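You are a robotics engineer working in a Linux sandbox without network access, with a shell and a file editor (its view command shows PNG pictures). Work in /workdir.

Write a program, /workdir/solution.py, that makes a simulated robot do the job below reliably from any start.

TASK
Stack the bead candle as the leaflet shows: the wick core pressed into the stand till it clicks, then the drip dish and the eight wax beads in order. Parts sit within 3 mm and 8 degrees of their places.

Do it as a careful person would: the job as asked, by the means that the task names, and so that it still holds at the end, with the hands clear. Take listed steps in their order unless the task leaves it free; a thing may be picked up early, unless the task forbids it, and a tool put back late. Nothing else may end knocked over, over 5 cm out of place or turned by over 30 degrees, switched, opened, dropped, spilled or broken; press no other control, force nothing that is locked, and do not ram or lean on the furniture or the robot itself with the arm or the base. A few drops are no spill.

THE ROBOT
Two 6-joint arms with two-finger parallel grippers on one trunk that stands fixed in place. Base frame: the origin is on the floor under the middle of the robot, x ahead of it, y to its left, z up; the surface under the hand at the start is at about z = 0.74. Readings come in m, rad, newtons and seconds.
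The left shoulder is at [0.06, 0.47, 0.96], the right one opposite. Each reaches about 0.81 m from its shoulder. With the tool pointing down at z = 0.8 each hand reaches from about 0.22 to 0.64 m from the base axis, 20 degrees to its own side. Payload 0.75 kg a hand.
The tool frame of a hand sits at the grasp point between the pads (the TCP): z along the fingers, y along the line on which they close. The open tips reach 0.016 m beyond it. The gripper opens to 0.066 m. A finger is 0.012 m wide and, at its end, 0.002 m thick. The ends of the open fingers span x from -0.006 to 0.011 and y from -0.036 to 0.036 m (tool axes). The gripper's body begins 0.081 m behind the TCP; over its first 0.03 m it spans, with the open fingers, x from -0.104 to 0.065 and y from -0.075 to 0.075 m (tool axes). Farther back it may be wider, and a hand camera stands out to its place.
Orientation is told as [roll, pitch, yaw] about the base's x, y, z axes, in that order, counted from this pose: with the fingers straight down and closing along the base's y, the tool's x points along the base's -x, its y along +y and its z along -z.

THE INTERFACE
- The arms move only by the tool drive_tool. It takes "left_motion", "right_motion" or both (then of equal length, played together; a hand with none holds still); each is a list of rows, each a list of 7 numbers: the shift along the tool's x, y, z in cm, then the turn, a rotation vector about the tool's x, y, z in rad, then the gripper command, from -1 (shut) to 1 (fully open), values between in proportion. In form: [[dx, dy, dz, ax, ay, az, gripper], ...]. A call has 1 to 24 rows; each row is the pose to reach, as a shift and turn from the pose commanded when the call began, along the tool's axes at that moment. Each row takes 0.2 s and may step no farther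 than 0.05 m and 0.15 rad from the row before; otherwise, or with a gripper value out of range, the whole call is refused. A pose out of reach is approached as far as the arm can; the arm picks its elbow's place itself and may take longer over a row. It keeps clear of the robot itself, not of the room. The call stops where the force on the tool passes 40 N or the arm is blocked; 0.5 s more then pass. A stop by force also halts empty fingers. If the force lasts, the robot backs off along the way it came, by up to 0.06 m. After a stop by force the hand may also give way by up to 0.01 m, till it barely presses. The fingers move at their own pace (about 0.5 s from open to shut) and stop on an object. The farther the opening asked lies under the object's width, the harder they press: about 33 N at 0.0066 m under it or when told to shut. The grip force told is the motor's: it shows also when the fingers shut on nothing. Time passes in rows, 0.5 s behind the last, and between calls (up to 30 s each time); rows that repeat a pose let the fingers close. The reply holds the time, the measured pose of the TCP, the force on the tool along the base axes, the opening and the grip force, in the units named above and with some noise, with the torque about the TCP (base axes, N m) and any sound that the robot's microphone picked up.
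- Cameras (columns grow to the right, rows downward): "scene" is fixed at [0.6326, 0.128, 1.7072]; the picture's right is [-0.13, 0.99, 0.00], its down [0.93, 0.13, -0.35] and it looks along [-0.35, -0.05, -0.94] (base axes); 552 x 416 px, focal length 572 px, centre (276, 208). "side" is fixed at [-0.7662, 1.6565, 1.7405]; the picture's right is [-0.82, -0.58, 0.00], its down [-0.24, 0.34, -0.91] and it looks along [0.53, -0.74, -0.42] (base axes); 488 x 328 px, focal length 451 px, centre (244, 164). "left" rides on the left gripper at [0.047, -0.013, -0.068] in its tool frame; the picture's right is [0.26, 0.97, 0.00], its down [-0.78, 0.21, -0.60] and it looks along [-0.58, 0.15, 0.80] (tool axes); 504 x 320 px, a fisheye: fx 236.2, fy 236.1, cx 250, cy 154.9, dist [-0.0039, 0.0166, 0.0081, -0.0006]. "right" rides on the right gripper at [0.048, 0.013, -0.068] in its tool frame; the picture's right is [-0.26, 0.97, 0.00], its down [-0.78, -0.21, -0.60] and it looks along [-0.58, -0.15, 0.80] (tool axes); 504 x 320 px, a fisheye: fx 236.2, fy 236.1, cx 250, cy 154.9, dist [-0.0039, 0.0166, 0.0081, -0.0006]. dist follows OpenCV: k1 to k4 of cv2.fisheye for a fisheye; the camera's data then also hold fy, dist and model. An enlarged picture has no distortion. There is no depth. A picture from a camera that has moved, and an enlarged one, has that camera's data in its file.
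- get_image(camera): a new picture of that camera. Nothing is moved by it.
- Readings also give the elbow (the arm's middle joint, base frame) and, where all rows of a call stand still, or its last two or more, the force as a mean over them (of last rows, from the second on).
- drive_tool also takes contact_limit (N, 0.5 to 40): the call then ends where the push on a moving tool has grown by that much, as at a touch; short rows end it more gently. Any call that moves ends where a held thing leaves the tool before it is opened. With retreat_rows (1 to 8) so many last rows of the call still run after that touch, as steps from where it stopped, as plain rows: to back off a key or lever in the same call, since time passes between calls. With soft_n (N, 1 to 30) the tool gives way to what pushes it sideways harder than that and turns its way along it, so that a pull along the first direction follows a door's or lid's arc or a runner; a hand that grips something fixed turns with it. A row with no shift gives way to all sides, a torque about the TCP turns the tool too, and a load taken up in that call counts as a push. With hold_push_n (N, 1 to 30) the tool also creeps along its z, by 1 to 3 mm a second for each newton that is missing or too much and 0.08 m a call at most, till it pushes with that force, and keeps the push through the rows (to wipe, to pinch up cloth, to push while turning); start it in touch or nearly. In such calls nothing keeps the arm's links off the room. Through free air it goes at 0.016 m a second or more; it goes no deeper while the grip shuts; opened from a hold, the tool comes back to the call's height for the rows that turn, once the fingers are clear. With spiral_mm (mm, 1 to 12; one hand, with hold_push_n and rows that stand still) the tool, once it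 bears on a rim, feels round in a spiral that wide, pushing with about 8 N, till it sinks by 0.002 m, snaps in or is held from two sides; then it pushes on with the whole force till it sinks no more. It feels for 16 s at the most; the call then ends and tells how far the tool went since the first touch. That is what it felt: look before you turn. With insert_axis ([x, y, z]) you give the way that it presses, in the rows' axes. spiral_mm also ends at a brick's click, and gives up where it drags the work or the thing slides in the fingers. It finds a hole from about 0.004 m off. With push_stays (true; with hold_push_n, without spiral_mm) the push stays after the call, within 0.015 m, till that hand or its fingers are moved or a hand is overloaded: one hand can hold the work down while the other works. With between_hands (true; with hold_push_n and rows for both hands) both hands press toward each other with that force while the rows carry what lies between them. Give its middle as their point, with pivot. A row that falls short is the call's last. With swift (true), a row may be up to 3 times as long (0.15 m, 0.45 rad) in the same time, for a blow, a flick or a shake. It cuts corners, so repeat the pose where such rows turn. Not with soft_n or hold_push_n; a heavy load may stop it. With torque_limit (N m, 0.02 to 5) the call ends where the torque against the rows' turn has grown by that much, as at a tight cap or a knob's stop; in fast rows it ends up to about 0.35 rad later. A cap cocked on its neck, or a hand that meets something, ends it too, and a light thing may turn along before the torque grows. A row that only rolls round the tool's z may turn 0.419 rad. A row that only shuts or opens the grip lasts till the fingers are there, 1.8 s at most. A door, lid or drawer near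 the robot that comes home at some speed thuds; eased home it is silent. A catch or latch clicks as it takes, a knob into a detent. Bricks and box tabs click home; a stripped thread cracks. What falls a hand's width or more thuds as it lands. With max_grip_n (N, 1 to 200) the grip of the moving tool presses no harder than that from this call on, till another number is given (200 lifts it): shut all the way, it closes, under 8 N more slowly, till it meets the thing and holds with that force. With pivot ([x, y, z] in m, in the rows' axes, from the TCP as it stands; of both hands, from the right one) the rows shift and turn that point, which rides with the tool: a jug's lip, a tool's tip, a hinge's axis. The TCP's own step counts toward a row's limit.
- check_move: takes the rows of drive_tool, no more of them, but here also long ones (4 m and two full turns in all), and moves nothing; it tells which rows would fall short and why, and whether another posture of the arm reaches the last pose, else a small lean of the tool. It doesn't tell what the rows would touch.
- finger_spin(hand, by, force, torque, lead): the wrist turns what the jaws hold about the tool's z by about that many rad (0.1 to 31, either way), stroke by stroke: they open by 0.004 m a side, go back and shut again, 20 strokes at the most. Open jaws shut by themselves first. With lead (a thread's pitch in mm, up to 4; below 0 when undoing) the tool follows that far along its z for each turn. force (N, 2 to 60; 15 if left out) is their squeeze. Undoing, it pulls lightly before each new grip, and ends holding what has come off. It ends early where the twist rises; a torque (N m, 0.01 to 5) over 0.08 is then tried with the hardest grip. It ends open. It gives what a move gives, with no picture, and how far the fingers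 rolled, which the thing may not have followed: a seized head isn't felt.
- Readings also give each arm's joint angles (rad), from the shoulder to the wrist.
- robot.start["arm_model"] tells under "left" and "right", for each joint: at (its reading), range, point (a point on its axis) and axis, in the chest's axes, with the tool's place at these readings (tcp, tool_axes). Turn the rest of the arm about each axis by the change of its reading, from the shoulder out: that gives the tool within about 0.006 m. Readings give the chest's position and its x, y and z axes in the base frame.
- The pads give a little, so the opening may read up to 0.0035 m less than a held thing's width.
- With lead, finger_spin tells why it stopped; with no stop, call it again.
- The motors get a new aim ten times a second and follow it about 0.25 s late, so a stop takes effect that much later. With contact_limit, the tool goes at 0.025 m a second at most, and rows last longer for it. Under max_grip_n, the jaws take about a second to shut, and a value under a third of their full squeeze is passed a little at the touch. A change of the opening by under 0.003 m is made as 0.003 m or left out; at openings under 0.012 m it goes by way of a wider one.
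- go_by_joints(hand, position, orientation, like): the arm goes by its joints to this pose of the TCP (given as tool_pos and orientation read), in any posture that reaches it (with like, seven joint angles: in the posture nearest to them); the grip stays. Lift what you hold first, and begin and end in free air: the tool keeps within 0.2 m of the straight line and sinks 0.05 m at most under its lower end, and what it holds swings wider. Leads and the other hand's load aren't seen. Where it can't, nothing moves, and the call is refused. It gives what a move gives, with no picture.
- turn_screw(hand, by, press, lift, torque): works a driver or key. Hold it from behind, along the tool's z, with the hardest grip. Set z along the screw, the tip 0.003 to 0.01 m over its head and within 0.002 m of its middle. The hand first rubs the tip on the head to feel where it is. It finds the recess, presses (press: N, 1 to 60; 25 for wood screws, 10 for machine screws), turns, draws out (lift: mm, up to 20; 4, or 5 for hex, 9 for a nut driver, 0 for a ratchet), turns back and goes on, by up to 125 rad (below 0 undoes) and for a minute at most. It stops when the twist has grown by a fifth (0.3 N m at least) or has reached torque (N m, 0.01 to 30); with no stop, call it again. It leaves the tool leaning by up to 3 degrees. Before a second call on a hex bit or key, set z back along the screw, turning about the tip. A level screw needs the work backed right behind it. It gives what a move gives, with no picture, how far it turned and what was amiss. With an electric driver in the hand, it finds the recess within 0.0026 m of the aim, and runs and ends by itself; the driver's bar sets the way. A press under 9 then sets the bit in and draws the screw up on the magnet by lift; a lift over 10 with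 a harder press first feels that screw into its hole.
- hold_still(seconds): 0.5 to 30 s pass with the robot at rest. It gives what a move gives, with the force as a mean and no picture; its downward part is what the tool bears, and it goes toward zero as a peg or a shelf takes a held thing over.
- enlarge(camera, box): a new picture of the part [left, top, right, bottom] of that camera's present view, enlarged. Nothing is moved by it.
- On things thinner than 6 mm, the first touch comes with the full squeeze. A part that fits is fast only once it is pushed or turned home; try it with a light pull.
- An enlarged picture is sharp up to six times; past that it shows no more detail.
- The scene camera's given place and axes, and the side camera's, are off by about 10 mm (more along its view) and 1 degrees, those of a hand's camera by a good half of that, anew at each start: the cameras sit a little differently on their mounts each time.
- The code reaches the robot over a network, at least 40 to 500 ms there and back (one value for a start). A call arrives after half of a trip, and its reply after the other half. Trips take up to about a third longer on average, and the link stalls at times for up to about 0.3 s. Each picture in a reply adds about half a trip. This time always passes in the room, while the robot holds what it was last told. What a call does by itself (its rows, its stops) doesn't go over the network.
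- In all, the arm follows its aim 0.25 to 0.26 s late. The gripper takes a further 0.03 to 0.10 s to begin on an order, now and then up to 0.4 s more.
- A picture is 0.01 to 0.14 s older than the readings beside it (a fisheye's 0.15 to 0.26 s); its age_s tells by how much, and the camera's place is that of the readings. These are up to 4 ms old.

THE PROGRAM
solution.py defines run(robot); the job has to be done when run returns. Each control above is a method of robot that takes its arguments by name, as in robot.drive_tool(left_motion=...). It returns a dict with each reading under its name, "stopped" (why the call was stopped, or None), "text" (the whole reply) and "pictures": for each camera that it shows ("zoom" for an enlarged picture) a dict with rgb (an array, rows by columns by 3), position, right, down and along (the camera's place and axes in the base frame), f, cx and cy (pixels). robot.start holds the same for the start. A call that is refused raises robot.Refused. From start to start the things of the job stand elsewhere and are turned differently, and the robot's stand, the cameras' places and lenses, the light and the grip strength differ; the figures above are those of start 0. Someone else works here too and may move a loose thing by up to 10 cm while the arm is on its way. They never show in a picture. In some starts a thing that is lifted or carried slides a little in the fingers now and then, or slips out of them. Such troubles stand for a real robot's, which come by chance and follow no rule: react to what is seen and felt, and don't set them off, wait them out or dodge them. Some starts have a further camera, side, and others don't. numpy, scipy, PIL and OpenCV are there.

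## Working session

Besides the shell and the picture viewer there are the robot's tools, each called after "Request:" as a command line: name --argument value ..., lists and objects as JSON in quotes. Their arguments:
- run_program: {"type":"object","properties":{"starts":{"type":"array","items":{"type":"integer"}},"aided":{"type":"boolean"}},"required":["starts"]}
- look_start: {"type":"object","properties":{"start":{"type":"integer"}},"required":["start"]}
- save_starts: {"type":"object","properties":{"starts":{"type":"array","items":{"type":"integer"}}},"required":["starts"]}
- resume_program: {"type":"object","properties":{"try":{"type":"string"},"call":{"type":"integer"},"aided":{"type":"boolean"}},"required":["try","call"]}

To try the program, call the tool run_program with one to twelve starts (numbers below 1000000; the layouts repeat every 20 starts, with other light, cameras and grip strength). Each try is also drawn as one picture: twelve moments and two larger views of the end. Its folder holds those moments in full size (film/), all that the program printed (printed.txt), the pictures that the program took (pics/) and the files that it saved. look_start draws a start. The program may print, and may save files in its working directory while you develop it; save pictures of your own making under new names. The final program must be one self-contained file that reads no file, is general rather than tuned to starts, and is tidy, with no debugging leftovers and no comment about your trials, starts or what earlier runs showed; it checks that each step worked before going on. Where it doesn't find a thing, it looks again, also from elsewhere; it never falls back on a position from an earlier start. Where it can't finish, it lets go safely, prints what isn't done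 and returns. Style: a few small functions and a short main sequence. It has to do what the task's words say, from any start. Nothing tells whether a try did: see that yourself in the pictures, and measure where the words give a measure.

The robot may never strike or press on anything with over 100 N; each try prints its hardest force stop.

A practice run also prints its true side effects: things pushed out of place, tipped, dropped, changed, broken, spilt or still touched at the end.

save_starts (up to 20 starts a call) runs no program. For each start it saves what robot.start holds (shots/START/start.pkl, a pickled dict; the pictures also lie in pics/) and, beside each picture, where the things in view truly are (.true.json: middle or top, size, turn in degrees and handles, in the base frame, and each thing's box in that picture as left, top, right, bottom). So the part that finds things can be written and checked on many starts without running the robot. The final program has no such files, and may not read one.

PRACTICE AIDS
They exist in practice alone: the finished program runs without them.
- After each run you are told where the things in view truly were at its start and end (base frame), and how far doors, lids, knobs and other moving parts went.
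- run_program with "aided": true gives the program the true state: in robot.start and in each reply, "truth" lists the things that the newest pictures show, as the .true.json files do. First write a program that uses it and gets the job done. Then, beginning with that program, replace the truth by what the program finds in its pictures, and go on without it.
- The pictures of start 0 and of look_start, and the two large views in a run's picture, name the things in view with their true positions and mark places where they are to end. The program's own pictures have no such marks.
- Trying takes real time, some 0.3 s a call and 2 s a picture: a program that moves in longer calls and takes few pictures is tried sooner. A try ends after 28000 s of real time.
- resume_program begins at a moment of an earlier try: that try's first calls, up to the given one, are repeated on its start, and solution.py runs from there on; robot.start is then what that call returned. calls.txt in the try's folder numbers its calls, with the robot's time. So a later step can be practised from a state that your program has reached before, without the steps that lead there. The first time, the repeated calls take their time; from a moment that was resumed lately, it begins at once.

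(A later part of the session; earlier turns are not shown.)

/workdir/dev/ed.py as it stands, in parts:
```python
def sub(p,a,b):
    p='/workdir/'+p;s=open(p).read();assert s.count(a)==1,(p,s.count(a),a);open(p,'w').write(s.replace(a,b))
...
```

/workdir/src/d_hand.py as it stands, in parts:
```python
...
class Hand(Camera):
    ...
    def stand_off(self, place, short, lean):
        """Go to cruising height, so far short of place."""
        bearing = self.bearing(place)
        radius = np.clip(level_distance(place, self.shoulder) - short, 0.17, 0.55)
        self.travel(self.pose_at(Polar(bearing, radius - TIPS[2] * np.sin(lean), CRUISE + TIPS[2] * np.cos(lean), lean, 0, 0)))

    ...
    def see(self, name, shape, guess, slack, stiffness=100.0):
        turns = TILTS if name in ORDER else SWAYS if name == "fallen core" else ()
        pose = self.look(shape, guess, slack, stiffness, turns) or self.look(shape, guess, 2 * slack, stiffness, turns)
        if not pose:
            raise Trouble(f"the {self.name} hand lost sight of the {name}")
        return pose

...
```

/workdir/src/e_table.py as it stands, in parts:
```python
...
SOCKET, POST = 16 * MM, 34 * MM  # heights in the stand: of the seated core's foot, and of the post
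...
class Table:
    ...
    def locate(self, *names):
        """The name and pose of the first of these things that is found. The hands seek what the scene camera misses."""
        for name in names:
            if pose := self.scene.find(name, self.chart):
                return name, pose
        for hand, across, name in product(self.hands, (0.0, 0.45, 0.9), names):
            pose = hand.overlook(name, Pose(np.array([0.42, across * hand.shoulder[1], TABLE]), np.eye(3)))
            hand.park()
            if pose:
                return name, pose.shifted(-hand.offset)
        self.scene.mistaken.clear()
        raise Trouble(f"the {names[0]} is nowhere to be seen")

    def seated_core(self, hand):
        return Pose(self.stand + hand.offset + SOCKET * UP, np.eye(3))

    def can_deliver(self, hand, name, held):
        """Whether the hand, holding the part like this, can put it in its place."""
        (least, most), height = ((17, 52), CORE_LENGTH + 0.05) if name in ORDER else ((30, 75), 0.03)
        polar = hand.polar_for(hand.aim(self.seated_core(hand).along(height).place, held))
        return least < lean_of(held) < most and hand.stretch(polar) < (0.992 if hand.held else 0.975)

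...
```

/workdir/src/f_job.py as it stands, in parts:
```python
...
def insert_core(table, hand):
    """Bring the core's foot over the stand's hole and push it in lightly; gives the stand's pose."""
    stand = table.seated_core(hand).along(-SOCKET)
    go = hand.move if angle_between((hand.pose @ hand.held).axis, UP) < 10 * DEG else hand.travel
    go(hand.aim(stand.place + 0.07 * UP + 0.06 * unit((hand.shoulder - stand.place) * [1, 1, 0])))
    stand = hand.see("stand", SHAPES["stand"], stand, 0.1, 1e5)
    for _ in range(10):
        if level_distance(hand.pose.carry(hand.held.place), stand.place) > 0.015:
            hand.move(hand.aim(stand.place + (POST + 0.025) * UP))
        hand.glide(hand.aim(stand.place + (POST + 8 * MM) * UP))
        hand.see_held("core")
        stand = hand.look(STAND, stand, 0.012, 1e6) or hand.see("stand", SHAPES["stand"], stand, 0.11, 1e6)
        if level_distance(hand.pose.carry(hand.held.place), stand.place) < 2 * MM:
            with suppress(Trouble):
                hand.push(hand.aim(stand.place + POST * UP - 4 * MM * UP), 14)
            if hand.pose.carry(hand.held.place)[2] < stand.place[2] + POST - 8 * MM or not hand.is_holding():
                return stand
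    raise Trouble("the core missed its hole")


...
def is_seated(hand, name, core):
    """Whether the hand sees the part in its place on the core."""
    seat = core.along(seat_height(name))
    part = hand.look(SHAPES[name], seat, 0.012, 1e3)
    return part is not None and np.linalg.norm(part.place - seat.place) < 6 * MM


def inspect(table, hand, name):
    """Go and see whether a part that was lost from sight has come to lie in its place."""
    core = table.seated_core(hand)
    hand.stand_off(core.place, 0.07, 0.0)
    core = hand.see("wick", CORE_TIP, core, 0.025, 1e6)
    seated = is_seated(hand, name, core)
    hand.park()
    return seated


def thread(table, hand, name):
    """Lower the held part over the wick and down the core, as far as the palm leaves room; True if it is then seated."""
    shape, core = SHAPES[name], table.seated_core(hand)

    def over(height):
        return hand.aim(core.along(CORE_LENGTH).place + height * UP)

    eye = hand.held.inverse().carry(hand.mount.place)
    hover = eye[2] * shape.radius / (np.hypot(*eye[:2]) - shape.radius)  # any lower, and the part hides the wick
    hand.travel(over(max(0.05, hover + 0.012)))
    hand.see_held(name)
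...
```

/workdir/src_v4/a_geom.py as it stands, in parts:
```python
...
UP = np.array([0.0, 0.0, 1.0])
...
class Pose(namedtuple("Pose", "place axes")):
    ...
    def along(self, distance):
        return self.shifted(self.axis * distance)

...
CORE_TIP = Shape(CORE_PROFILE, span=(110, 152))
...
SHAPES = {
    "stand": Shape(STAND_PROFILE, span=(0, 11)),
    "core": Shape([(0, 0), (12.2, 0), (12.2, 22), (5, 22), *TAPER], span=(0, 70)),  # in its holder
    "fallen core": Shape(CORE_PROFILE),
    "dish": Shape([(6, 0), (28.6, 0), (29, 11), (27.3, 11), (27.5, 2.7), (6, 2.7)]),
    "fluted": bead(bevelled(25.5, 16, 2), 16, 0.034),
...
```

View /tmp/m.png

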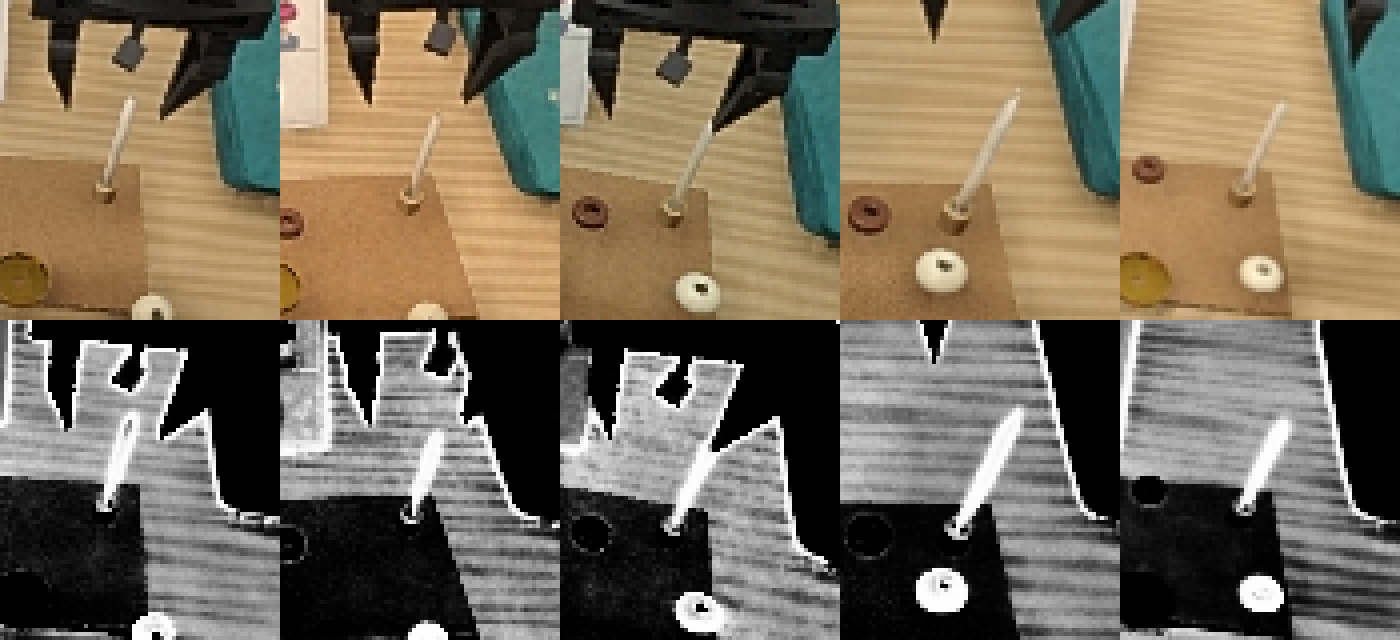

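```bash
cd /workdir && cat > /tmp/e.py <<'EOF'
import sys; sys.path.insert(0,'/workdir/dev')
from ed import *
sub('src/f_job.py','''    core = table.seated_core(hand)
    hand.stand_off(core.place, 0.07, 0.0)
    core = hand.see("wick", CORE_TIP, core, 0.025, 1e6)
    seated = is_seated(hand, name, core)
''','''    stand = table.stand_for(hand)
    hand.stand_off(stand.place, 0.07, 0.0)
    stand = hand.see("stand", SHAPES["stand"], stand, 0.03, 1e5)
    seated = is_seated(hand, name, stand.along(SOCKET))
''')
sub('src/f_job.py','stand = table.seated_core(hand).along(-SOCKET)','stand = table.stand_for(hand)')
sub('src/f_job.py','SHAPES[name], table.seated_core(hand)','SHAPES[name], table.stand_for(hand).along(SOCKET)')
sub('src/e_table.py','''    def seated_core(self, hand):
        return Pose(self.stand + hand.offset + SOCKET * UP, np.eye(3))
''','''    def stand_for(self, hand):
        """The pose in which the hand will find the stand."""
        return Pose(self.stand + hand.offset, np.eye(3))
''')
sub('src/e_table.py','self.seated_core(hand).along(height)','self.stand_for(hand).along(SOCKET + height)')
sub('src/e_table.py','for hand, across, name in product(self.hands, (0.0, 0.45, 0.9), names):','for name, across, hand in product(names, (0.45, 0.0, 0.9), self.hands):')
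EOF
python3 /tmp/e.py; grep -n seated_core src/*; sh build.sh; sh tr.sh 019_start83 268 306 | cut -c1-140 | grep -v "^ c"; sh tr.sh 019_start85 118 126 | cut -c1-140; sh tr.sh 019_start90 350 358 | cut -c1-140
```

```text
 1199  7279 59435 solution.py
 #56 c270 fit CORE_TIP 0.52 at [482.1 80.1 754.3] d [0.4 1.5 1.6] ax [0.1 -0.1] | err [-5.8 -3.9 -1.7] tilt 0
 #57 c272 fit stand 0.66 at [480.9 78.7 740.] d [-1. 0.2 3.3] ax [-0.1 0.1] | err [-7.1 -5.2 -0.] tilt 0
 #58 c274 fit fluted 0.52 at [479.6 77.4 778.9] d [-1.2 -1.3 2.2] ax [0.6 0.6] | err [-8.3 -6.5 1.9] tilt 0
 #59 c276 fit flat 0.27 at [467.3 64.1 808.1] d [-13.4 -14.5 15.4] ax [1.2 2.1] | err [-43.5 -278.7 59.1] tilt 0
== survey c276 t296
 #60 c281 fit stand 0.86 at [489.5 87.1 744.1] d [-0.5 -0.9 4.1] ax [0. 0.1] | err [1.5 3.1 4.1] tilt 0
== stack flat c281 t301
== pick flat c281 t301
 #61 c282 fit flat 0.76 at [512.7 345.2 759.6] d [-1.3 -3.1 12.5] ax [-1.1 -2.9] | err [1.7 1.9 10.5] tilt 0
 #62 c282 fit flat 0.76 at [512.8 345.2 759.6] d [-1.4 -3.1 12.6] ax [-1.2 -2.9] | err [1.6 1.9 10.6] tilt 0
== best_grasp flat left c282 t304
 -> Grasp(cost=(0.04209452859328379), lean=30, spin=(0.0))
== best_grasp flat right c282 t305
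 -> Grasp(cost=inf, lean=-20, spin=(-3.07177948351002))
== overlook flat left c282 t305
 #63 c285 fit flat 0.59 at [502.3 348.1 747.2] d [-5. -1.3 1.1] ax [-0.3 -0.1] | err [-8.7 5.1 -1.8] tilt 0
 #64 c285 fit flat 0.58 at [502.3 348.1 747.2] d [-5. -1.2 1.1] ax [-0.3 -0.1] | err [-8.7 5.1 -1.8] tilt 0
== best_grasp flat left c285 t311
 -> Grasp(cost=(0.04042482013933682), lean=30, spin=(0.0))
 #65 c289 fit flat 0.61 at [505.1 345.2 746.2] d [2.8 -2.9 -1.] ax [-0.1 -0.2] | err [-5.9 2.2 -2.8] tilt 0
 glide True off [0.9 -0.1 -0.9]
 #66 c296 fit flat 0.56 at [505. 344.8 746.4] d [-0.1 -0.4 0.2] ax [0. -0.3] | err [-6. 1.7 -2.6] tilt 0
 glide True off [-1.5 0.6 -0.5]
 #67 c300 fit flat 0.39 at [506.4 345.1 745.3] d [1.3 0.3 -1.1] ax [-0.4 -0.5] | err [-4.6 2.1 -3.7] tilt 0
 #68 c300 fit flat 0.39 at [512.2 343.6 742.6] d [10.5 -1.4 -5.2] ax [38.8 -2.3] | err [4.6 0.4 -7.7] tilt 0
 glide False off [-3.5 -0.2 5.8]
 #69 c304 fit flat 0.35 at [516. 343.6 741.4] d [3.9 0.1 -1.2] ax [39.3 -1.2] | err [8.4 0.5 -9.] tilt 0
 #70 c304 fit flat 0.33 at [505.6 345.8 743.6] d [-9.5 2.2 2.3] ax [5. -2.8] | err [-5. 2.6 -5.4] tilt 0
 #71 c306 fit flat 0.38 at [510.3 343.5 743.2] d [-1.8 -0.1 0.5] ax [40. -1.9] | err [2.8 0.3 -7.2] tilt 0
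 #72 c306 fit flat 0.58 at [505.4 344.3 746.2] d [-10.2 0.9 5.] ax [0.1 -0.2] | err [-5.6 1.3 -2.8] tilt 0
>>> Trouble: the fingers did not get round the flat
== survey c306 t339
 c118 l [286.6 88.1 954.4] lag [-1.2 -0.7 -7.4 -3.7] F [-2.7 2.5 -1.6] w 66.0 
 #25 c120 fit dish 0.68 at [354.4 -8.6 747.9] d [-4.3 4.1 5.4] ax [0.1 -0.3] | err [-2.6 0.3 -0.6] tilt 0
 #26 c120 fit dish 0.42 at [356.8 -11.9 744.4] d [-2.6 1.6 1.7] ax [-13.8 15.2] | err [-1.5 -1.4 -4.5] tilt 0
== best_grasp dish left c120 t125
 -> Grasp(cost=(0.15614707787117216), lean=30, spin=(0.0))
 c121 l [348.5 -8.2 957.8] lag [-1.6 0.8 -2.6 -3.2] F [1.2 -1.1 2.] w 66.0 
 c122 l [351.8 -7.4 794.4] lag [-0.6 1.4 -0.9 -2.8] F [-0.1 -0.2 1.6] w 66.0 
 #27 c124 fit dish 0.19 at [350.6 -31.4 762.9] d [-3.7 -22.8 15.] ax [1. -1.] | err [-16.3 37.5 14.4] tilt 0
 #28 c124 fit dish 0.22 at [352. -36.7 744.8] d [-1. -29.4 -3.7] ax [25.7 -25.] | err [-12.5 29.9 -4.9] tilt 0
 #29 c126 fit dish 0.28 at [359.1 -63.6 754.1] d [4.9 -54.8 6.2] ax [3.7 2.5] | err [-7.6 5.6 5.6] tilt 0
 #30 c126 fit dish 0.27 at [357. -57.3 751.7] d [2.6 -49.4 3.7] ax [-1.9 -14.3] | err [-10.2 10.4 3.] tilt 0
>>> Trouble: the left hand lost sight of the dish
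== survey c126 t135
 c350 r [229.2 -334.4 958.4] lag [-1.1 -0.9 -0.3 -0.4] F [-0.4 0.3 1.1] w 66.0 
 #82 c352 fit round 0.76 at [339.6 -268.5 747.6] d [1.7 3.1 3.1] ax [0.8 0.6] | err [-8.2 5.6 -1.4] tilt 0
 #83 c352 fit round 0.76 at [339.6 -268.5 747.5] d [1.7 3.2 3.1] ax [0.8 0.6] | err [-8.2 5.7 -1.5] tilt 0
== best_grasp round right c352 t389
 -> Grasp(cost=(0.0619259523732797), lean=30, spin=(0.0))
 c353 r [331.1 -265.4 957.5] lag [-0.5 -0.2 -0.1 -2.6] F [0.3 -0.1 0.6] w 62.0 
 c354 r [337.1 -270.5 810.8] lag [-0.8 0.8 1.1 -1.5] F [1.5 0.3 1.4] w 62.0 
 #84 c356 fit round 0.20 at [351. -274.9 764.3] d [11.1 -6.9 16.8] ax [-0.6 -1.9] | err [-56.1 -50.2 15.3] tilt 0
 #85 c356 fit round 0.22 at [334.3 -262.2 773.7] d [-0.8 10.7 24.1] ax [24. 23.9] | err [-68. -32.6 22.6] tilt 0
 #86 c358 fit round 0.23 at [357.7 -236.6 771.3] d [17.1 30.5 23.7] ax [-3.8 -6.4] | err [-50.1 -12.8 22.2] tilt 0
 #87 c358 fit round 0.33 at [331.2 -245.3 797.4] d [-1.6 23.6 47.3] ax [36.6 2.7] | err [-68.8 -19.7 45.8] tilt 0
>>> Trouble: the right hand lost sight of the round
== survey c358 t397
```

Request:
run_program --starts '[88,104,108,140,192,199,197,134,163,160,165,191]' --aided true

```text
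start 88: the program ran to its end; ended at 810 s after 684 calls; force stops 0; side effects: none; picture: runs/025_start88/film.png
truly, at the start (base frame, m): iron candle stand middle [0.373, 0.016, 0.757], turned -84.0 degrees; drip dish middle [0.345, -0.101, 0.754], turned 98.0 degrees; fluted wax bead middle [0.444, 0.14, 0.757], turned -121.0 degrees; flat wax bead middle [0.415, 0.286, 0.754], turned -161.0 degrees; round wax bead middle [0.303, -0.248, 0.756], turned 104.0 degrees; six-sided wax bead middle [0.298, 0.329, 0.756], turned -129.0 degrees; drum wax bead middle [0.421, -0.124, 0.756], turned 149.0 degrees; flower wax bead middle [0.337, 0.261, 0.754], turned -87.0 degrees; cone wax bead middle [0.481, -0.062, 0.756], turned 95.0 degrees; small wax bead middle [0.367, 0.137, 0.755], turned 11.0 degrees; wick core middle [0.448, -0.258, 0.825], turned 92.0 degrees; core board middle [0.4, -0.185, 0.755], turned -88.0 degrees; bead board middle [0.367, 0.245, 0.744], turned -82.0 degrees; bead candle leaflet middle [0.639, 0.034, 0.873], turned -83.0 degrees
truly, at the end (base frame, m): iron candle stand middle [0.373, 0.016, 0.757], turned -84.0 degrees; drip dish middle [0.374, 0.016, 0.779], turned 91.0 degrees; fluted wax bead middle [0.374, 0.016, 0.785], turned -136.0 degrees; flat wax bead middle [0.373, 0.016, 0.798], turned 171.0 degrees; round wax bead middle [0.373, 0.016, 0.814], turned -24.0 degrees; six-sided wax bead middle [0.373, 0.016, 0.832], turned -147.0 degrees; drum wax bead middle [0.373, 0.016, 0.846], turned 164.0 degrees; flower wax bead middle [0.373, 0.016, 0.858], turned -105.0 degrees; cone wax bead middle [0.373, 0.016, 0.872], turned 83.0 degrees; small wax bead middle [0.373, 0.017, 0.887], turned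 4.0 degrees; wick core middle [0.373, 0.016, 0.832], turned 130.0 degrees; bead board middle [0.367, 0.245, 0.744], turned -82.0 degrees; teal t-shirt middle [0.573, 0.584, 0.79], its own corners (two of the hem, then the upper outer ends) [[0.673, 0.541, 0.746], [0.64, 0.559, 0.745], [0.67, 0.624, 0.775], [0.67, 0.609, 0.748]], the middle of its top edge [0.515, 0.606, 0.822], 12% lying open; core board middle [0.399, -0.186, 0.755], turned -87.0 degrees; washing basket middle [0.57, 0.59, 0.782], turned -90.0 degrees
c684 end, 799 s

start 104: the program ran to its end; ended at 751 s after 700 calls; force stops 0; side effects: none; picture: runs/025_start104/film.png
truly, at the start (base frame, m): iron candle stand middle [0.349, 0.123, 0.757], turned -84.0 degrees; drip dish middle [0.326, -0.076, 0.754], turned -31.0 degrees; fluted wax bead middle [0.444, 0.25, 0.757], turned 39.0 degrees; flat wax bead middle [0.332, 0.246, 0.754], turned 178.0 degrees; round wax bead middle [0.297, -0.2, 0.755], turned -123.0 degrees; six-sided wax bead middle [0.36, 0.373, 0.756], turned -99.0 degrees; drum wax bead middle [0.463, -0.007, 0.756], turned 124.0 degrees; flower wax bead middle [0.4, 0.456, 0.754], turned -143.0 degrees; cone wax bead middle [0.309, 0.023, 0.758], turned 162.0 degrees; small wax bead middle [0.37, 0.311, 0.755], turned -64.0 degrees; wick core middle [0.44, -0.16, 0.825], turned 90.0 degrees; core board middle [0.395, -0.085, 0.755], turned -90.0 degrees; bead board middle [0.395, 0.355, 0.744], turned -90.0 degrees; bead candle leaflet middle [0.637, 0.163, 0.873], turned -83.0 degrees
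truly, at the end (base frame, m): iron candle stand middle [0.349, 0.123, 0.757], turned -84.0 degrees; drip dish middle [0.349, 0.123, 0.779], turned -22.0 degrees; fluted wax bead middle [0.349, 0.123, 0.785], turned 23.0 degrees; flat wax bead middle [0.349, 0.124, 0.798], turned 170.0 degrees; round wax bead middle [0.348, 0.123, 0.814], turned 100.0 degrees; six-sided wax bead middle [0.349, 0.124, 0.832], turned -135.0 degrees; drum wax bead middle [0.348, 0.123, 0.846], turned 141.0 degrees; flower wax bead middle [0.349, 0.124, 0.858], turned 175.0 degrees; cone wax bead middle [0.349, 0.123, 0.872], turned 163.0 degrees; small wax bead middle [0.348, 0.124, 0.887], turned -85.0 degrees; wick core middle [0.349, 0.123, 0.832], turned 114.0 degrees; bead board middle [0.395, 0.355, 0.744], turned -90.0 degrees; teal t-shirt middle [0.573, 0.684, 0.79], its own corners (two of the hem, then the upper outer ends) [[0.673, 0.641, 0.746], [0.64, 0.659, 0.745], [0.67, 0.724, 0.775], [0.67, 0.709, 0.748]], the middle of its top edge [0.515, 0.706, 0.822], 12% lying open
c700 end, 753 s

start 108: the program ran to its end; ended at 892 s after 676 calls; force stops 0; side effects: none; picture: runs/025_start108/film.png
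truly, at the start (base frame, m): iron candle stand middle [0.373, 0.016, 0.757], turned -84.0 degrees; drip dish middle [0.345, -0.101, 0.754], turned 98.0 degrees; fluted wax bead middle [0.444, 0.14, 0.757], turned -121.0 degrees; flat wax bead middle [0.415, 0.286, 0.754], turned -161.0 degrees; round wax bead middle [0.303, -0.248, 0.756], turned 104.0 degrees; six-sided wax bead middle [0.298, 0.329, 0.756], turned -129.0 degrees; drum wax bead middle [0.421, -0.124, 0.756], turned 149.0 degrees; flower wax bead middle [0.337, 0.261, 0.754], turned -87.0 degrees; cone wax bead middle [0.481, -0.062, 0.756], turned 95.0 degrees; small wax bead middle [0.367, 0.137, 0.755], turned 11.0 degrees; wick core middle [0.448, -0.258, 0.825], turned 92.0 degrees; core board middle [0.4, -0.185, 0.755], turned -88.0 degrees; bead board middle [0.367, 0.245, 0.744], turned -82.0 degrees; bead candle leaflet middle [0.639, 0.034, 0.873], turned -83.0 degrees
truly, at the end (base frame, m): iron candle stand middle [0.373, 0.016, 0.757], turned -84.0 degrees; drip dish middle [0.373, 0.017, 0.779], turned 102.0 degrees; fluted wax bead middle [0.373, 0.016, 0.785], turned -134.0 degrees; flat wax bead middle [0.373, 0.016, 0.798], turned 171.0 degrees; round wax bead middle [0.373, 0.016, 0.814], turned -17.0 degrees; six-sided wax bead middle [0.373, 0.017, 0.832], turned -148.0 degrees; drum wax bead middle [0.373, 0.016, 0.846], turned 162.0 degrees; flower wax bead middle [0.373, 0.016, 0.858], turned -103.0 degrees; cone wax bead middle [0.374, 0.016, 0.872], turned 81.0 degrees; small wax bead middle [0.373, 0.017, 0.887], turned 3.0 degrees; wick core middle [0.373, 0.016, 0.832], turned 127.0 degrees; bead board middle [0.367, 0.245, 0.744], turned -82.0 degrees; teal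 t-shirt middle [0.573, 0.584, 0.79], its own corners (two of the hem, then the upper outer ends) [[0.673, 0.541, 0.746], [0.64, 0.559, 0.745], [0.67, 0.624, 0.775], [0.67, 0.609, 0.748]], the middle of its top edge [0.515, 0.606, 0.822], 12% lying open; core board middle [0.398, -0.187, 0.755], turned -88.0 degrees; washing basket middle [0.57, 0.59, 0.782], turned -90.0 degrees
c676 end, 812 s

start 140: the program ran to its end; ended at 710 s after 689 calls; force stops 0; side effects: none; picture: runs/025_start140/film.png
truly, at the start (base frame, m): iron candle stand middle [0.401, 0.089, 0.757], turned -95.0 degrees; drip dish middle [0.356, -0.075, 0.754], turned 70.0 degrees; fluted wax bead middle [0.411, 0.268, 0.757], turned -165.0 degrees; flat wax bead middle [0.393, 0.428, 0.754], turned -132.0 degrees; round wax bead middle [0.366, -0.228, 0.76], turned -77.0 degrees; six-sided wax bead middle [0.299, 0.415, 0.756], turned 7.0 degrees; drum wax bead middle [0.441, -0.133, 0.756], turned 143.0 degrees; flower wax bead middle [0.312, 0.228, 0.754], turned -28.0 degrees; cone wax bead middle [0.46, -0.013, 0.756], turned 10.0 degrees; small wax bead middle [0.34, 0.317, 0.755], turned 44.0 degrees; wick core middle [0.454, -0.209, 0.825], turned 89.0 degrees; core board middle [0.411, -0.132, 0.755], turned -91.0 degrees; bead board middle [0.379, 0.333, 0.744], turned -85.0 degrees; bead candle leaflet middle [0.646, 0.089, 0.873], turned -87.0 degrees
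truly, at the end (base frame, m): iron candle stand middle [0.402, 0.089, 0.757], turned -96.0 degrees; drip dish middle [0.402, 0.089, 0.779], turned 73.0 degrees; fluted wax bead middle [0.402, 0.089, 0.785], turned 174.0 degrees; flat wax bead middle [0.402, 0.089, 0.798], turned -178.0 degrees; round wax bead middle [0.402, 0.089, 0.814], turned -60.0 degrees; six-sided wax bead middle [0.402, 0.089, 0.832], turned -34.0 degrees; drum wax bead middle [0.401, 0.089, 0.846], turned 159.0 degrees; flower wax bead middle [0.401, 0.089, 0.858], turned -38.0 degrees; cone wax bead middle [0.402, 0.09, 0.872], turned -11.0 degrees; small wax bead middle [0.402, 0.089, 0.887], turned 18.0 degrees; wick core middle [0.402, 0.089, 0.832], turned 106.0 degrees; bead board middle [0.379, 0.333, 0.744], turned -85.0 degrees; teal t-shirt middle [0.573, 0.634, 0.79], its own corners (two of the hem, then the upper outer ends) [[0.673, 0.591, 0.746], [0.64, 0.609, 0.745], [0.67, 0.674, 0.775], [0.67, 0.659, 0.748]], the middle of its top edge [0.515, 0.656, 0.822], 12% lying open
c689 end, 729 s

start 192: the program ran to its end; ended at 1142 s after 917 calls; force stops 0; side effects: none; picture: runs/025_start192/film.png
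truly, at the start (base frame, m): iron candle stand middle [0.339, 0.006, 0.757], turned -16.0 degrees; drip dish middle [0.313, -0.166, 0.754], turned 107.0 degrees; fluted wax bead middle [0.405, 0.135, 0.757], turned 10.0 degrees; flat wax bead middle [0.426, 0.284, 0.754], turned 91.0 degrees; round wax bead middle [0.375, -0.294, 0.76], turned 114.0 degrees; six-sided wax bead middle [0.335, 0.275, 0.756], turned 68.0 degrees; drum wax bead middle [0.435, -0.244, 0.756], turned 90.0 degrees; flower wax bead middle [0.307, 0.155, 0.754], turned -130.0 degrees; cone wax bead middle [0.407, -0.108, 0.754], turned -120.0 degrees; small wax bead middle [0.43, 0.21, 0.755], turned 91.0 degrees; wick core middle [0.432, -0.314, 0.825], turned 90.0 degrees; bead board middle [0.382, 0.208, 0.744], turned -89.0 degrees; core board middle [0.387, -0.239, 0.755], turned -90.0 degrees; bead candle leaflet middle [0.635, 0.054, 0.873], turned -85.0 degrees
truly, at the end (base frame, m): iron candle stand middle [0.339, 0.006, 0.757], turned -16.0 degrees; drip dish middle [0.339, 0.006, 0.779], turned 116.0 degrees; fluted wax bead middle [0.339, 0.006, 0.785], turned -4.0 degrees; flat wax bead middle [0.339, 0.006, 0.798], turned 62.0 degrees; round wax bead middle [0.339, 0.006, 0.814], turned 148.0 degrees; six-sided wax bead middle [0.339, 0.006, 0.832], turned 86.0 degrees; drum wax bead middle [0.339, 0.006, 0.846], turned 115.0 degrees; flower wax bead middle [0.339, 0.006, 0.858], turned -136.0 degrees; cone wax bead middle [0.339, 0.006, 0.872], turned -130.0 degrees; small wax bead middle [0.338, 0.006, 0.887], turned 71.0 degrees; wick core middle [0.339, 0.006, 0.832], turned 105.0 degrees; core board middle [0.387, -0.239, 0.755], turned -90.0 degrees; teal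 t-shirt middle [0.573, 0.534, 0.79], its own corners (two of the hem, then the upper outer ends) [[0.672, 0.491, 0.746], [0.64, 0.51, 0.745], [0.67, 0.574, 0.775], [0.67, 0.559, 0.748]], the middle of its top edge [0.514, 0.556, 0.822], 12% lying open; bead board middle [0.382, 0.207, 0.744], turned -89.0 degrees; washing basket middle [0.57, 0.54, 0.782], turned -90.0 degrees
c63 Trouble: the right arm fell short
c393 Trouble: the left hand lost sight of the fluted
c917 end, 1115 s

start 199: the program ran to its end; ended at 742 s after 687 calls; force stops 0; side effects: none; picture: runs/025_start199/film.png
truly, at the start (base frame, m): iron candle stand middle [0.429, 0.027, 0.757], turned -101.0 degrees; drip dish middle [0.373, -0.155, 0.754], turned -154.0 degrees; fluted wax bead middle [0.491, 0.205, 0.757], turned -56.0 degrees; flat wax bead middle [0.497, 0.364, 0.754], turned -77.0 degrees; round wax bead middle [0.389, -0.269, 0.76], turned 175.0 degrees; six-sided wax bead middle [0.36, 0.282, 0.756], turned 94.0 degrees; drum wax bead middle [0.514, -0.168, 0.756], turned -88.0 degrees; flower wax bead middle [0.402, 0.141, 0.753], turned 26.0 degrees; cone wax bead middle [0.378, -0.079, 0.758], turned -98.0 degrees; small wax bead middle [0.362, 0.217, 0.755], turned 120.0 degrees; wick core middle [0.49, -0.26, 0.825], turned 90.0 degrees; core board middle [0.445, -0.185, 0.755], turned -90.0 degrees; bead board middle [0.443, 0.263, 0.744], turned -87.0 degrees; bead candle leaflet middle [0.667, 0.075, 0.873], turned -89.0 degrees; folded teal t-shirt middle [0.679, -0.529, 0.769], turned -89.0 degrees; folded teal t-shirt middle [0.696, -0.524, 0.749], turned -91.0 degrees
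truly, at the end (base frame, m): iron candle stand middle [0.429, 0.028, 0.757], turned -101.0 degrees; drip dish middle [0.429, 0.027, 0.779], turned -146.0 degrees; fluted wax bead middle [0.429, 0.027, 0.785], turned -77.0 degrees; flat wax bead middle [0.429, 0.028, 0.798], turned -119.0 degrees; round wax bead middle [0.428, 0.027, 0.814], turned -163.0 degrees; six-sided wax bead middle [0.428, 0.028, 0.832], turned 39.0 degrees; drum wax bead middle [0.428, 0.028, 0.846], turned -66.0 degrees; flower wax bead middle [0.429, 0.028, 0.858], turned 56.0 degrees; cone wax bead middle [0.428, 0.027, 0.872], turned -95.0 degrees; small wax bead middle [0.429, 0.028, 0.887], turned 103.0 degrees; wick core middle [0.429, 0.028, 0.832], turned 117.0 degrees; bead board middle [0.443, 0.264, 0.744], turned -88.0 degrees; core board middle [0.444, -0.186, 0.755], turned -90.0 degrees
c687 end, 708 s

start 197: the program ran to its end; ended at 839 s after 787 calls; force stops 0; side effects: none; picture: runs/025_start197/film.png
truly, at the start (base frame, m): iron candle stand middle [0.422, 0.115, 0.757], turned 98.0 degrees; drip dish middle [0.307, -0.1, 0.754], turned 8.0 degrees; fluted wax bead middle [0.441, 0.242, 0.754], turned -172.0 degrees; flat wax bead middle [0.323, 0.254, 0.754], turned -112.0 degrees; round wax bead middle [0.38, -0.116, 0.76], turned -180.0 degrees; six-sided wax bead middle [0.294, 0.423, 0.755], turned -164.0 degrees; drum wax bead middle [0.44, -0.097, 0.756], turned 85.0 degrees; flower wax bead middle [0.367, 0.472, 0.754], turned 105.0 degrees; cone wax bead middle [0.446, -0.02, 0.758], turned 85.0 degrees; small wax bead middle [0.443, 0.406, 0.755], turned -38.0 degrees; wick core middle [0.431, -0.167, 0.825],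 turned 85.0 degrees; core board middle [0.392, -0.088, 0.755], turned -95.0 degrees; bead candle leaflet middle [0.617, 0.158, 0.873], turned -86.0 degrees; bead board middle [0.391, 0.363, 0.744], turned -86.0 degrees; folded teal t-shirt middle [0.629, -0.429, 0.769], turned -89.0 degrees; folded teal t-shirt middle [0.646, -0.424, 0.749], turned -91.0 degrees
truly, at the end (base frame, m): iron candle stand middle [0.422, 0.116, 0.757], turned 99.0 degrees; drip dish middle [0.422, 0.116, 0.779], turned 31.0 degrees; fluted wax bead middle [0.422, 0.116, 0.785], turned -140.0 degrees; flat wax bead middle [0.422, 0.116, 0.798], turned -116.0 degrees; round wax bead middle [0.422, 0.116, 0.814], turned -165.0 degrees; six-sided wax bead middle [0.422, 0.115, 0.832], turned 159.0 degrees; drum wax bead middle [0.422, 0.115, 0.846], turned 100.0 degrees; flower wax bead middle [0.422, 0.115, 0.858], turned 57.0 degrees; cone wax bead middle [0.422, 0.115, 0.872], turned 97.0 degrees; small wax bead middle [0.422, 0.115, 0.887], turned -89.0 degrees; wick core middle [0.422, 0.116, 0.832], turned 99.0 degrees; bead board middle [0.391, 0.363, 0.744], turned -86.0 degrees; teal t-shirt middle [0.573, 0.684, 0.79], its own corners (two of the hem, then the upper outer ends) [[0.672, 0.641, 0.746], [0.64, 0.66, 0.745], [0.67, 0.724, 0.775], [0.67, 0.709, 0.748]], the middle of its top edge [0.514, 0.706, 0.822], 12% lying open
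c726 Trouble: the left hand lost sight of the small
c787 end, 823 s

start 134: the program ran to its end; ended at 900 s after 764 calls; force stops 0; side effects: none; picture: runs/025_start134/film.png
truly, at the start (base frame, m): iron candle stand middle [0.391, 0.139, 0.757], turned -95.0 degrees; drip dish middle [0.444, 0.038, 0.753], turned 3.0 degrees; fluted wax bead middle [0.428, 0.25, 0.757], turned -155.0 degrees; flat wax bead middle [0.325, 0.27, 0.754], turned -46.0 degrees; round wax bead middle [0.344, -0.239, 0.751], turned -10.0 degrees; six-sided wax bead middle [0.307, 0.478, 0.753], turned 1.0 degrees; drum wax bead middle [0.439, -0.042, 0.756], turned 153.0 degrees; flower wax bead middle [0.303, 0.373, 0.753], turned 70.0 degrees; cone wax bead middle [0.371, 0.042, 0.755], turned 65.0 degrees; small wax bead middle [0.444, 0.353, 0.755], turned 89.0 degrees; wick core middle [0.44, -0.16, 0.825], turned 90.0 degrees; core board middle [0.395, -0.085, 0.755], turned -90.0 degrees; bead candle leaflet middle [0.62, 0.079, 0.873], turned -94.0 degrees; bead board middle [0.396, 0.352, 0.744], turned -91.0 degrees
truly, at the end (base frame, m): iron candle stand middle [0.391, 0.134, 0.757], turned -97.0 degrees; drip dish middle [0.391, 0.134, 0.779], turned -19.0 degrees; fluted wax bead middle [0.391, 0.134, 0.785], turned -166.0 degrees; flat wax bead middle [0.39, 0.134, 0.798], turned -59.0 degrees; round wax bead middle [0.391, 0.134, 0.814], turned 12.0 degrees; six-sided wax bead middle [0.391, 0.134, 0.832], turned -139.0 degrees; drum wax bead middle [0.391, 0.134, 0.846], turned 166.0 degrees; flower wax bead middle [0.39, 0.134, 0.858], turned 21.0 degrees; cone wax bead middle [0.391, 0.135, 0.872], turned 47.0 degrees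; small wax bead middle [0.391, 0.135, 0.887], turned 60.0 degrees; wick core middle [0.391, 0.134, 0.832], turned 108.0 degrees; bead board middle [0.398, 0.354, 0.744], turned -91.0 degrees; teal t-shirt middle [0.573, 0.684, 0.79], its own corners (two of the hem, then the upper outer ends) [[0.673, 0.641, 0.746], [0.64, 0.659, 0.745], [0.67, 0.724, 0.775], [0.67, 0.709, 0.748]], the middle of its top edge [0.515, 0.706, 0.822], 12% lying open
c764 end, 864 s

start 163: the program ran to its end; ended at 857 s after 737 calls; force stops 0; side effects: none; picture: runs/025_start163/film.png
truly, at the start (base frame, m): iron candle stand middle [0.488, 0.084, 0.757], turned -165.0 degrees; drip dish middle [0.372, -0.122, 0.754], turned 72.0 degrees; fluted wax bead middle [0.49, 0.229, 0.757], turned 90.0 degrees; flat wax bead middle [0.511, 0.343, 0.754], turned 176.0 degrees; round wax bead middle [0.367, -0.248, 0.755], turned -77.0 degrees; six-sided wax bead middle [0.361, 0.411, 0.756], turned -90.0 degrees; drum wax bead middle [0.349, -0.01, 0.756], turned -9.0 degrees; flower wax bead middle [0.372, 0.275, 0.754], turned 112.0 degrees; cone wax bead middle [0.456, -0.093, 0.758], turned -94.0 degrees; small wax bead middle [0.373, 0.204, 0.755], turned -25.0 degrees; wick core middle [0.466, -0.198, 0.825], turned 88.0 degrees; core board middle [0.423, -0.122, 0.755], turned -92.0 degrees; bead board middle [0.445, 0.305, 0.744], turned -90.0 degrees; bead candle leaflet middle [0.688, 0.084, 0.873], turned -91.0 degrees
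truly, at the end (base frame, m): iron candle stand middle [0.488, 0.084, 0.757], turned -165.0 degrees; drip dish middle [0.488, 0.084, 0.779], turned 92.0 degrees; fluted wax bead middle [0.488, 0.084, 0.785], turned 77.0 degrees; flat wax bead middle [0.488, 0.084, 0.798], turned 151.0 degrees; round wax bead middle [0.487, 0.084, 0.814], turned 71.0 degrees; six-sided wax bead middle [0.488, 0.084, 0.832], turned -133.0 degrees; drum wax bead middle [0.488, 0.085, 0.846], turned 8.0 degrees; flower wax bead middle [0.488, 0.084, 0.858], turned 102.0 degrees; cone wax bead middle [0.488, 0.084, 0.872], turned -81.0 degrees; small wax bead middle [0.488, 0.084, 0.887], turned -24.0 degrees; wick core middle [0.488, 0.084, 0.832], turned 103.0 degrees; bead board middle [0.445, 0.305, 0.744], turned -90.0 degrees
c737 end, 811 s

start 160: the program ran to its end; ended at 793 s after 679 calls; force stops 0; side effects: none; picture: runs/025_start160/film.png
truly, at the start (base frame, m): iron candle stand middle [0.401, 0.09, 0.757], turned -95.0 degrees; drip dish middle [0.356, -0.075, 0.754], turned 70.0 degrees; fluted wax bead middle [0.411, 0.268, 0.757], turned -165.0 degrees; flat wax bead middle [0.393, 0.428, 0.754], turned -132.0 degrees; round wax bead middle [0.366, -0.228, 0.76], turned -77.0 degrees; six-sided wax bead middle [0.299, 0.415, 0.756], turned 7.0 degrees; drum wax bead middle [0.441, -0.133, 0.756], turned 143.0 degrees; flower wax bead middle [0.312, 0.228, 0.754], turned -28.0 degrees; cone wax bead middle [0.46, -0.013, 0.756], turned 10.0 degrees; small wax bead middle [0.339, 0.317, 0.755], turned 44.0 degrees; wick core middle [0.454, -0.208, 0.825], turned 89.0 degrees; core board middle [0.411, -0.132, 0.755], turned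 -91.0 degrees; bead board middle [0.379, 0.333, 0.744], turned -85.0 degrees; bead candle leaflet middle [0.646, 0.089, 0.873], turned -87.0 degrees
truly, at the end (base frame, m): iron candle stand middle [0.401, 0.089, 0.757], turned -95.0 degrees; drip dish middle [0.401, 0.089, 0.779], turned 73.0 degrees; fluted wax bead middle [0.401, 0.089, 0.785], turned 174.0 degrees; flat wax bead middle [0.401, 0.089, 0.798], turned -177.0 degrees; round wax bead middle [0.401, 0.089, 0.814], turned -57.0 degrees; six-sided wax bead middle [0.401, 0.089, 0.832], turned -31.0 degrees; drum wax bead middle [0.401, 0.089, 0.846], turned 159.0 degrees; flower wax bead middle [0.401, 0.089, 0.858], turned -39.0 degrees; cone wax bead middle [0.402, 0.089, 0.872], turned -12.0 degrees; small wax bead middle [0.401, 0.09, 0.887], turned 22.0 degrees; wick core middle [0.401, 0.089, 0.832], turned 112.0 degrees; bead board middle [0.379, 0.333, 0.744], turned -85.0 degrees; teal t-shirt middle [0.573, 0.634, 0.79], its own corners (two of the hem, then the upper outer ends) [[0.672, 0.591, 0.746], [0.64, 0.61, 0.745], [0.67, 0.674, 0.775], [0.67, 0.659, 0.748]], the middle of its top edge [0.514, 0.656, 0.822], 12% lying open
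c679 end, 756 s

start 165: the program ran to its end; ended at 1024 s after 725 calls; force stops 0; side effects: none; picture: runs/025_start165/film.png
truly, at the start (base frame, m): iron candle stand middle [0.416, 0.174, 0.757], turned -149.0 degrees; drip dish middle [0.357, -0.009, 0.754], turned -44.0 degrees; fluted wax bead middle [0.45, 0.319, 0.757], turned 85.0 degrees; flat wax bead middle [0.417, 0.522, 0.752], turned 34.0 degrees; round wax bead middle [0.32, -0.189, 0.751], turned 172.0 degrees; six-sided wax bead middle [0.335, 0.526, 0.754], turned -68.0 degrees; drum wax bead middle [0.443, -0.04, 0.756], turned 90.0 degrees; flower wax bead middle [0.34, 0.394, 0.754], turned -154.0 degrees; cone wax bead middle [0.437, 0.053, 0.758], turned -97.0 degrees; small wax bead middle [0.453, 0.372, 0.755], turned 177.0 degrees; wick core middle [0.44, -0.11, 0.825], turned 90.0 degrees; bead board middle [0.412, 0.399, 0.744], turned -95.0 degrees; core board middle [0.395, -0.035, 0.755], turned -90.0 degrees; bead candle leaflet middle [0.642, 0.144, 0.873], turned -94.0 degrees
truly, at the end (base frame, m): iron candle stand middle [0.416, 0.174, 0.757], turned -149.0 degrees; drip dish middle [0.416, 0.174, 0.779], turned -26.0 degrees; fluted wax bead middle [0.416, 0.174, 0.785], turned 96.0 degrees; flat wax bead middle [0.416, 0.174, 0.798], turned -87.0 degrees; round wax bead middle [0.416, 0.174, 0.814], turned -164.0 degrees; six-sided wax bead middle [0.416, 0.174, 0.832], turned 170.0 degrees; drum wax bead middle [0.417, 0.174, 0.846], turned 104.0 degrees; flower wax bead middle [0.416, 0.174, 0.858], turned 180.0 degrees; cone wax bead middle [0.416, 0.173, 0.872], turned -145.0 degrees; small wax bead middle [0.416, 0.174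, 0.887], turned 155.0 degrees; wick core middle [0.416, 0.174, 0.832], turned 104.0 degrees; bead board middle [0.412, 0.399, 0.744], turned -95.0 degrees
c397 Trouble: the left hand lost sight of the six-sided
c725 end, 979 s

start 191: the program ran to its end; ended at 975 s after 773 calls; force stops 0; side effects: none; picture: runs/025_start191/film.png
truly, at the start (base frame, m): iron candle stand middle [0.336, 0.102, 0.757], turned -87.0 degrees; drip dish middle [0.305, -0.09, 0.754], turned 90.0 degrees; fluted wax bead middle [0.388, 0.238, 0.757], turned 86.0 degrees; flat wax bead middle [0.315, 0.426, 0.754], turned -101.0 degrees; round wax bead middle [0.379, -0.267, 0.753], turned 16.0 degrees; six-sided wax bead middle [0.284, 0.357, 0.756], turned 94.0 degrees; drum wax bead middle [0.41, -0.135, 0.756], turned -171.0 degrees; flower wax bead middle [0.313, 0.221, 0.754], turned -49.0 degrees; cone wax bead middle [0.273, -0.024, 0.758], turned 169.0 degrees; small wax bead middle [0.41, 0.432, 0.753], turned 159.0 degrees; wick core middle [0.39, -0.21, 0.825], turned 90.0 degrees; core board middle [0.345, -0.135, 0.755], turned -90.0 degrees; bead board middle [0.349, 0.317, 0.744], turned -94.0 degrees; bead candle leaflet middle [0.595, 0.129, 0.873], turned -88.0 degrees; folded teal t-shirt middle [0.579, -0.479, 0.769], turned -89.0 degrees; folded teal t-shirt middle [0.596, -0.474, 0.749], turned -91.0 degrees
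truly, at the end (base frame, m): iron candle stand middle [0.336, 0.102, 0.757], turned -87.0 degrees; drip dish middle [0.336, 0.101, 0.779], turned 101.0 degrees; fluted wax bead middle [0.336, 0.101, 0.785], turned 68.0 degrees; flat wax bead middle [0.336, 0.101, 0.798], turned 174.0 degrees; round wax bead middle [0.336, 0.101, 0.814], turned 54.0 degrees; six-sided wax bead middle [0.336, 0.101, 0.832], turned 154.0 degrees; drum wax bead middle [0.336, 0.102, 0.846], turned -157.0 degrees; flower wax bead middle [0.336, 0.101, 0.858], turned -60.0 degrees; cone wax bead middle [0.336, 0.101, 0.872], turned 141.0 degrees; small wax bead middle [0.336, 0.101, 0.887], turned 30.0 degrees; wick core middle [0.336, 0.102, 0.832], turned 120.0 degrees; bead board middle [0.349, 0.317, 0.744], turned -94.0 degrees; teal t-shirt middle [0.53, 0.64, 0.789], its own corners (two of the hem, then the upper outer ends) [[0.631, 0.598, 0.746], [0.598, 0.617, 0.745], [0.626, 0.682, 0.775], [0.627, 0.667, 0.748]], the middle of its top edge [0.47, 0.661, 0.822], 13% lying open; folded teal t-shirt middle [0.579, -0.479, 0.769], turned -89.0 degrees; washing basket middle [0.527, 0.646, 0.782], turned -89.0 degrees; folded teal t-shirt middle [0.596, -0.474, 0.749], turned -91.0 degrees
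c704 Trouble: stopped in row 6 (left hand): the held thing left the tool; the commanded pose is now the measured one
c773 end, 939 s
```

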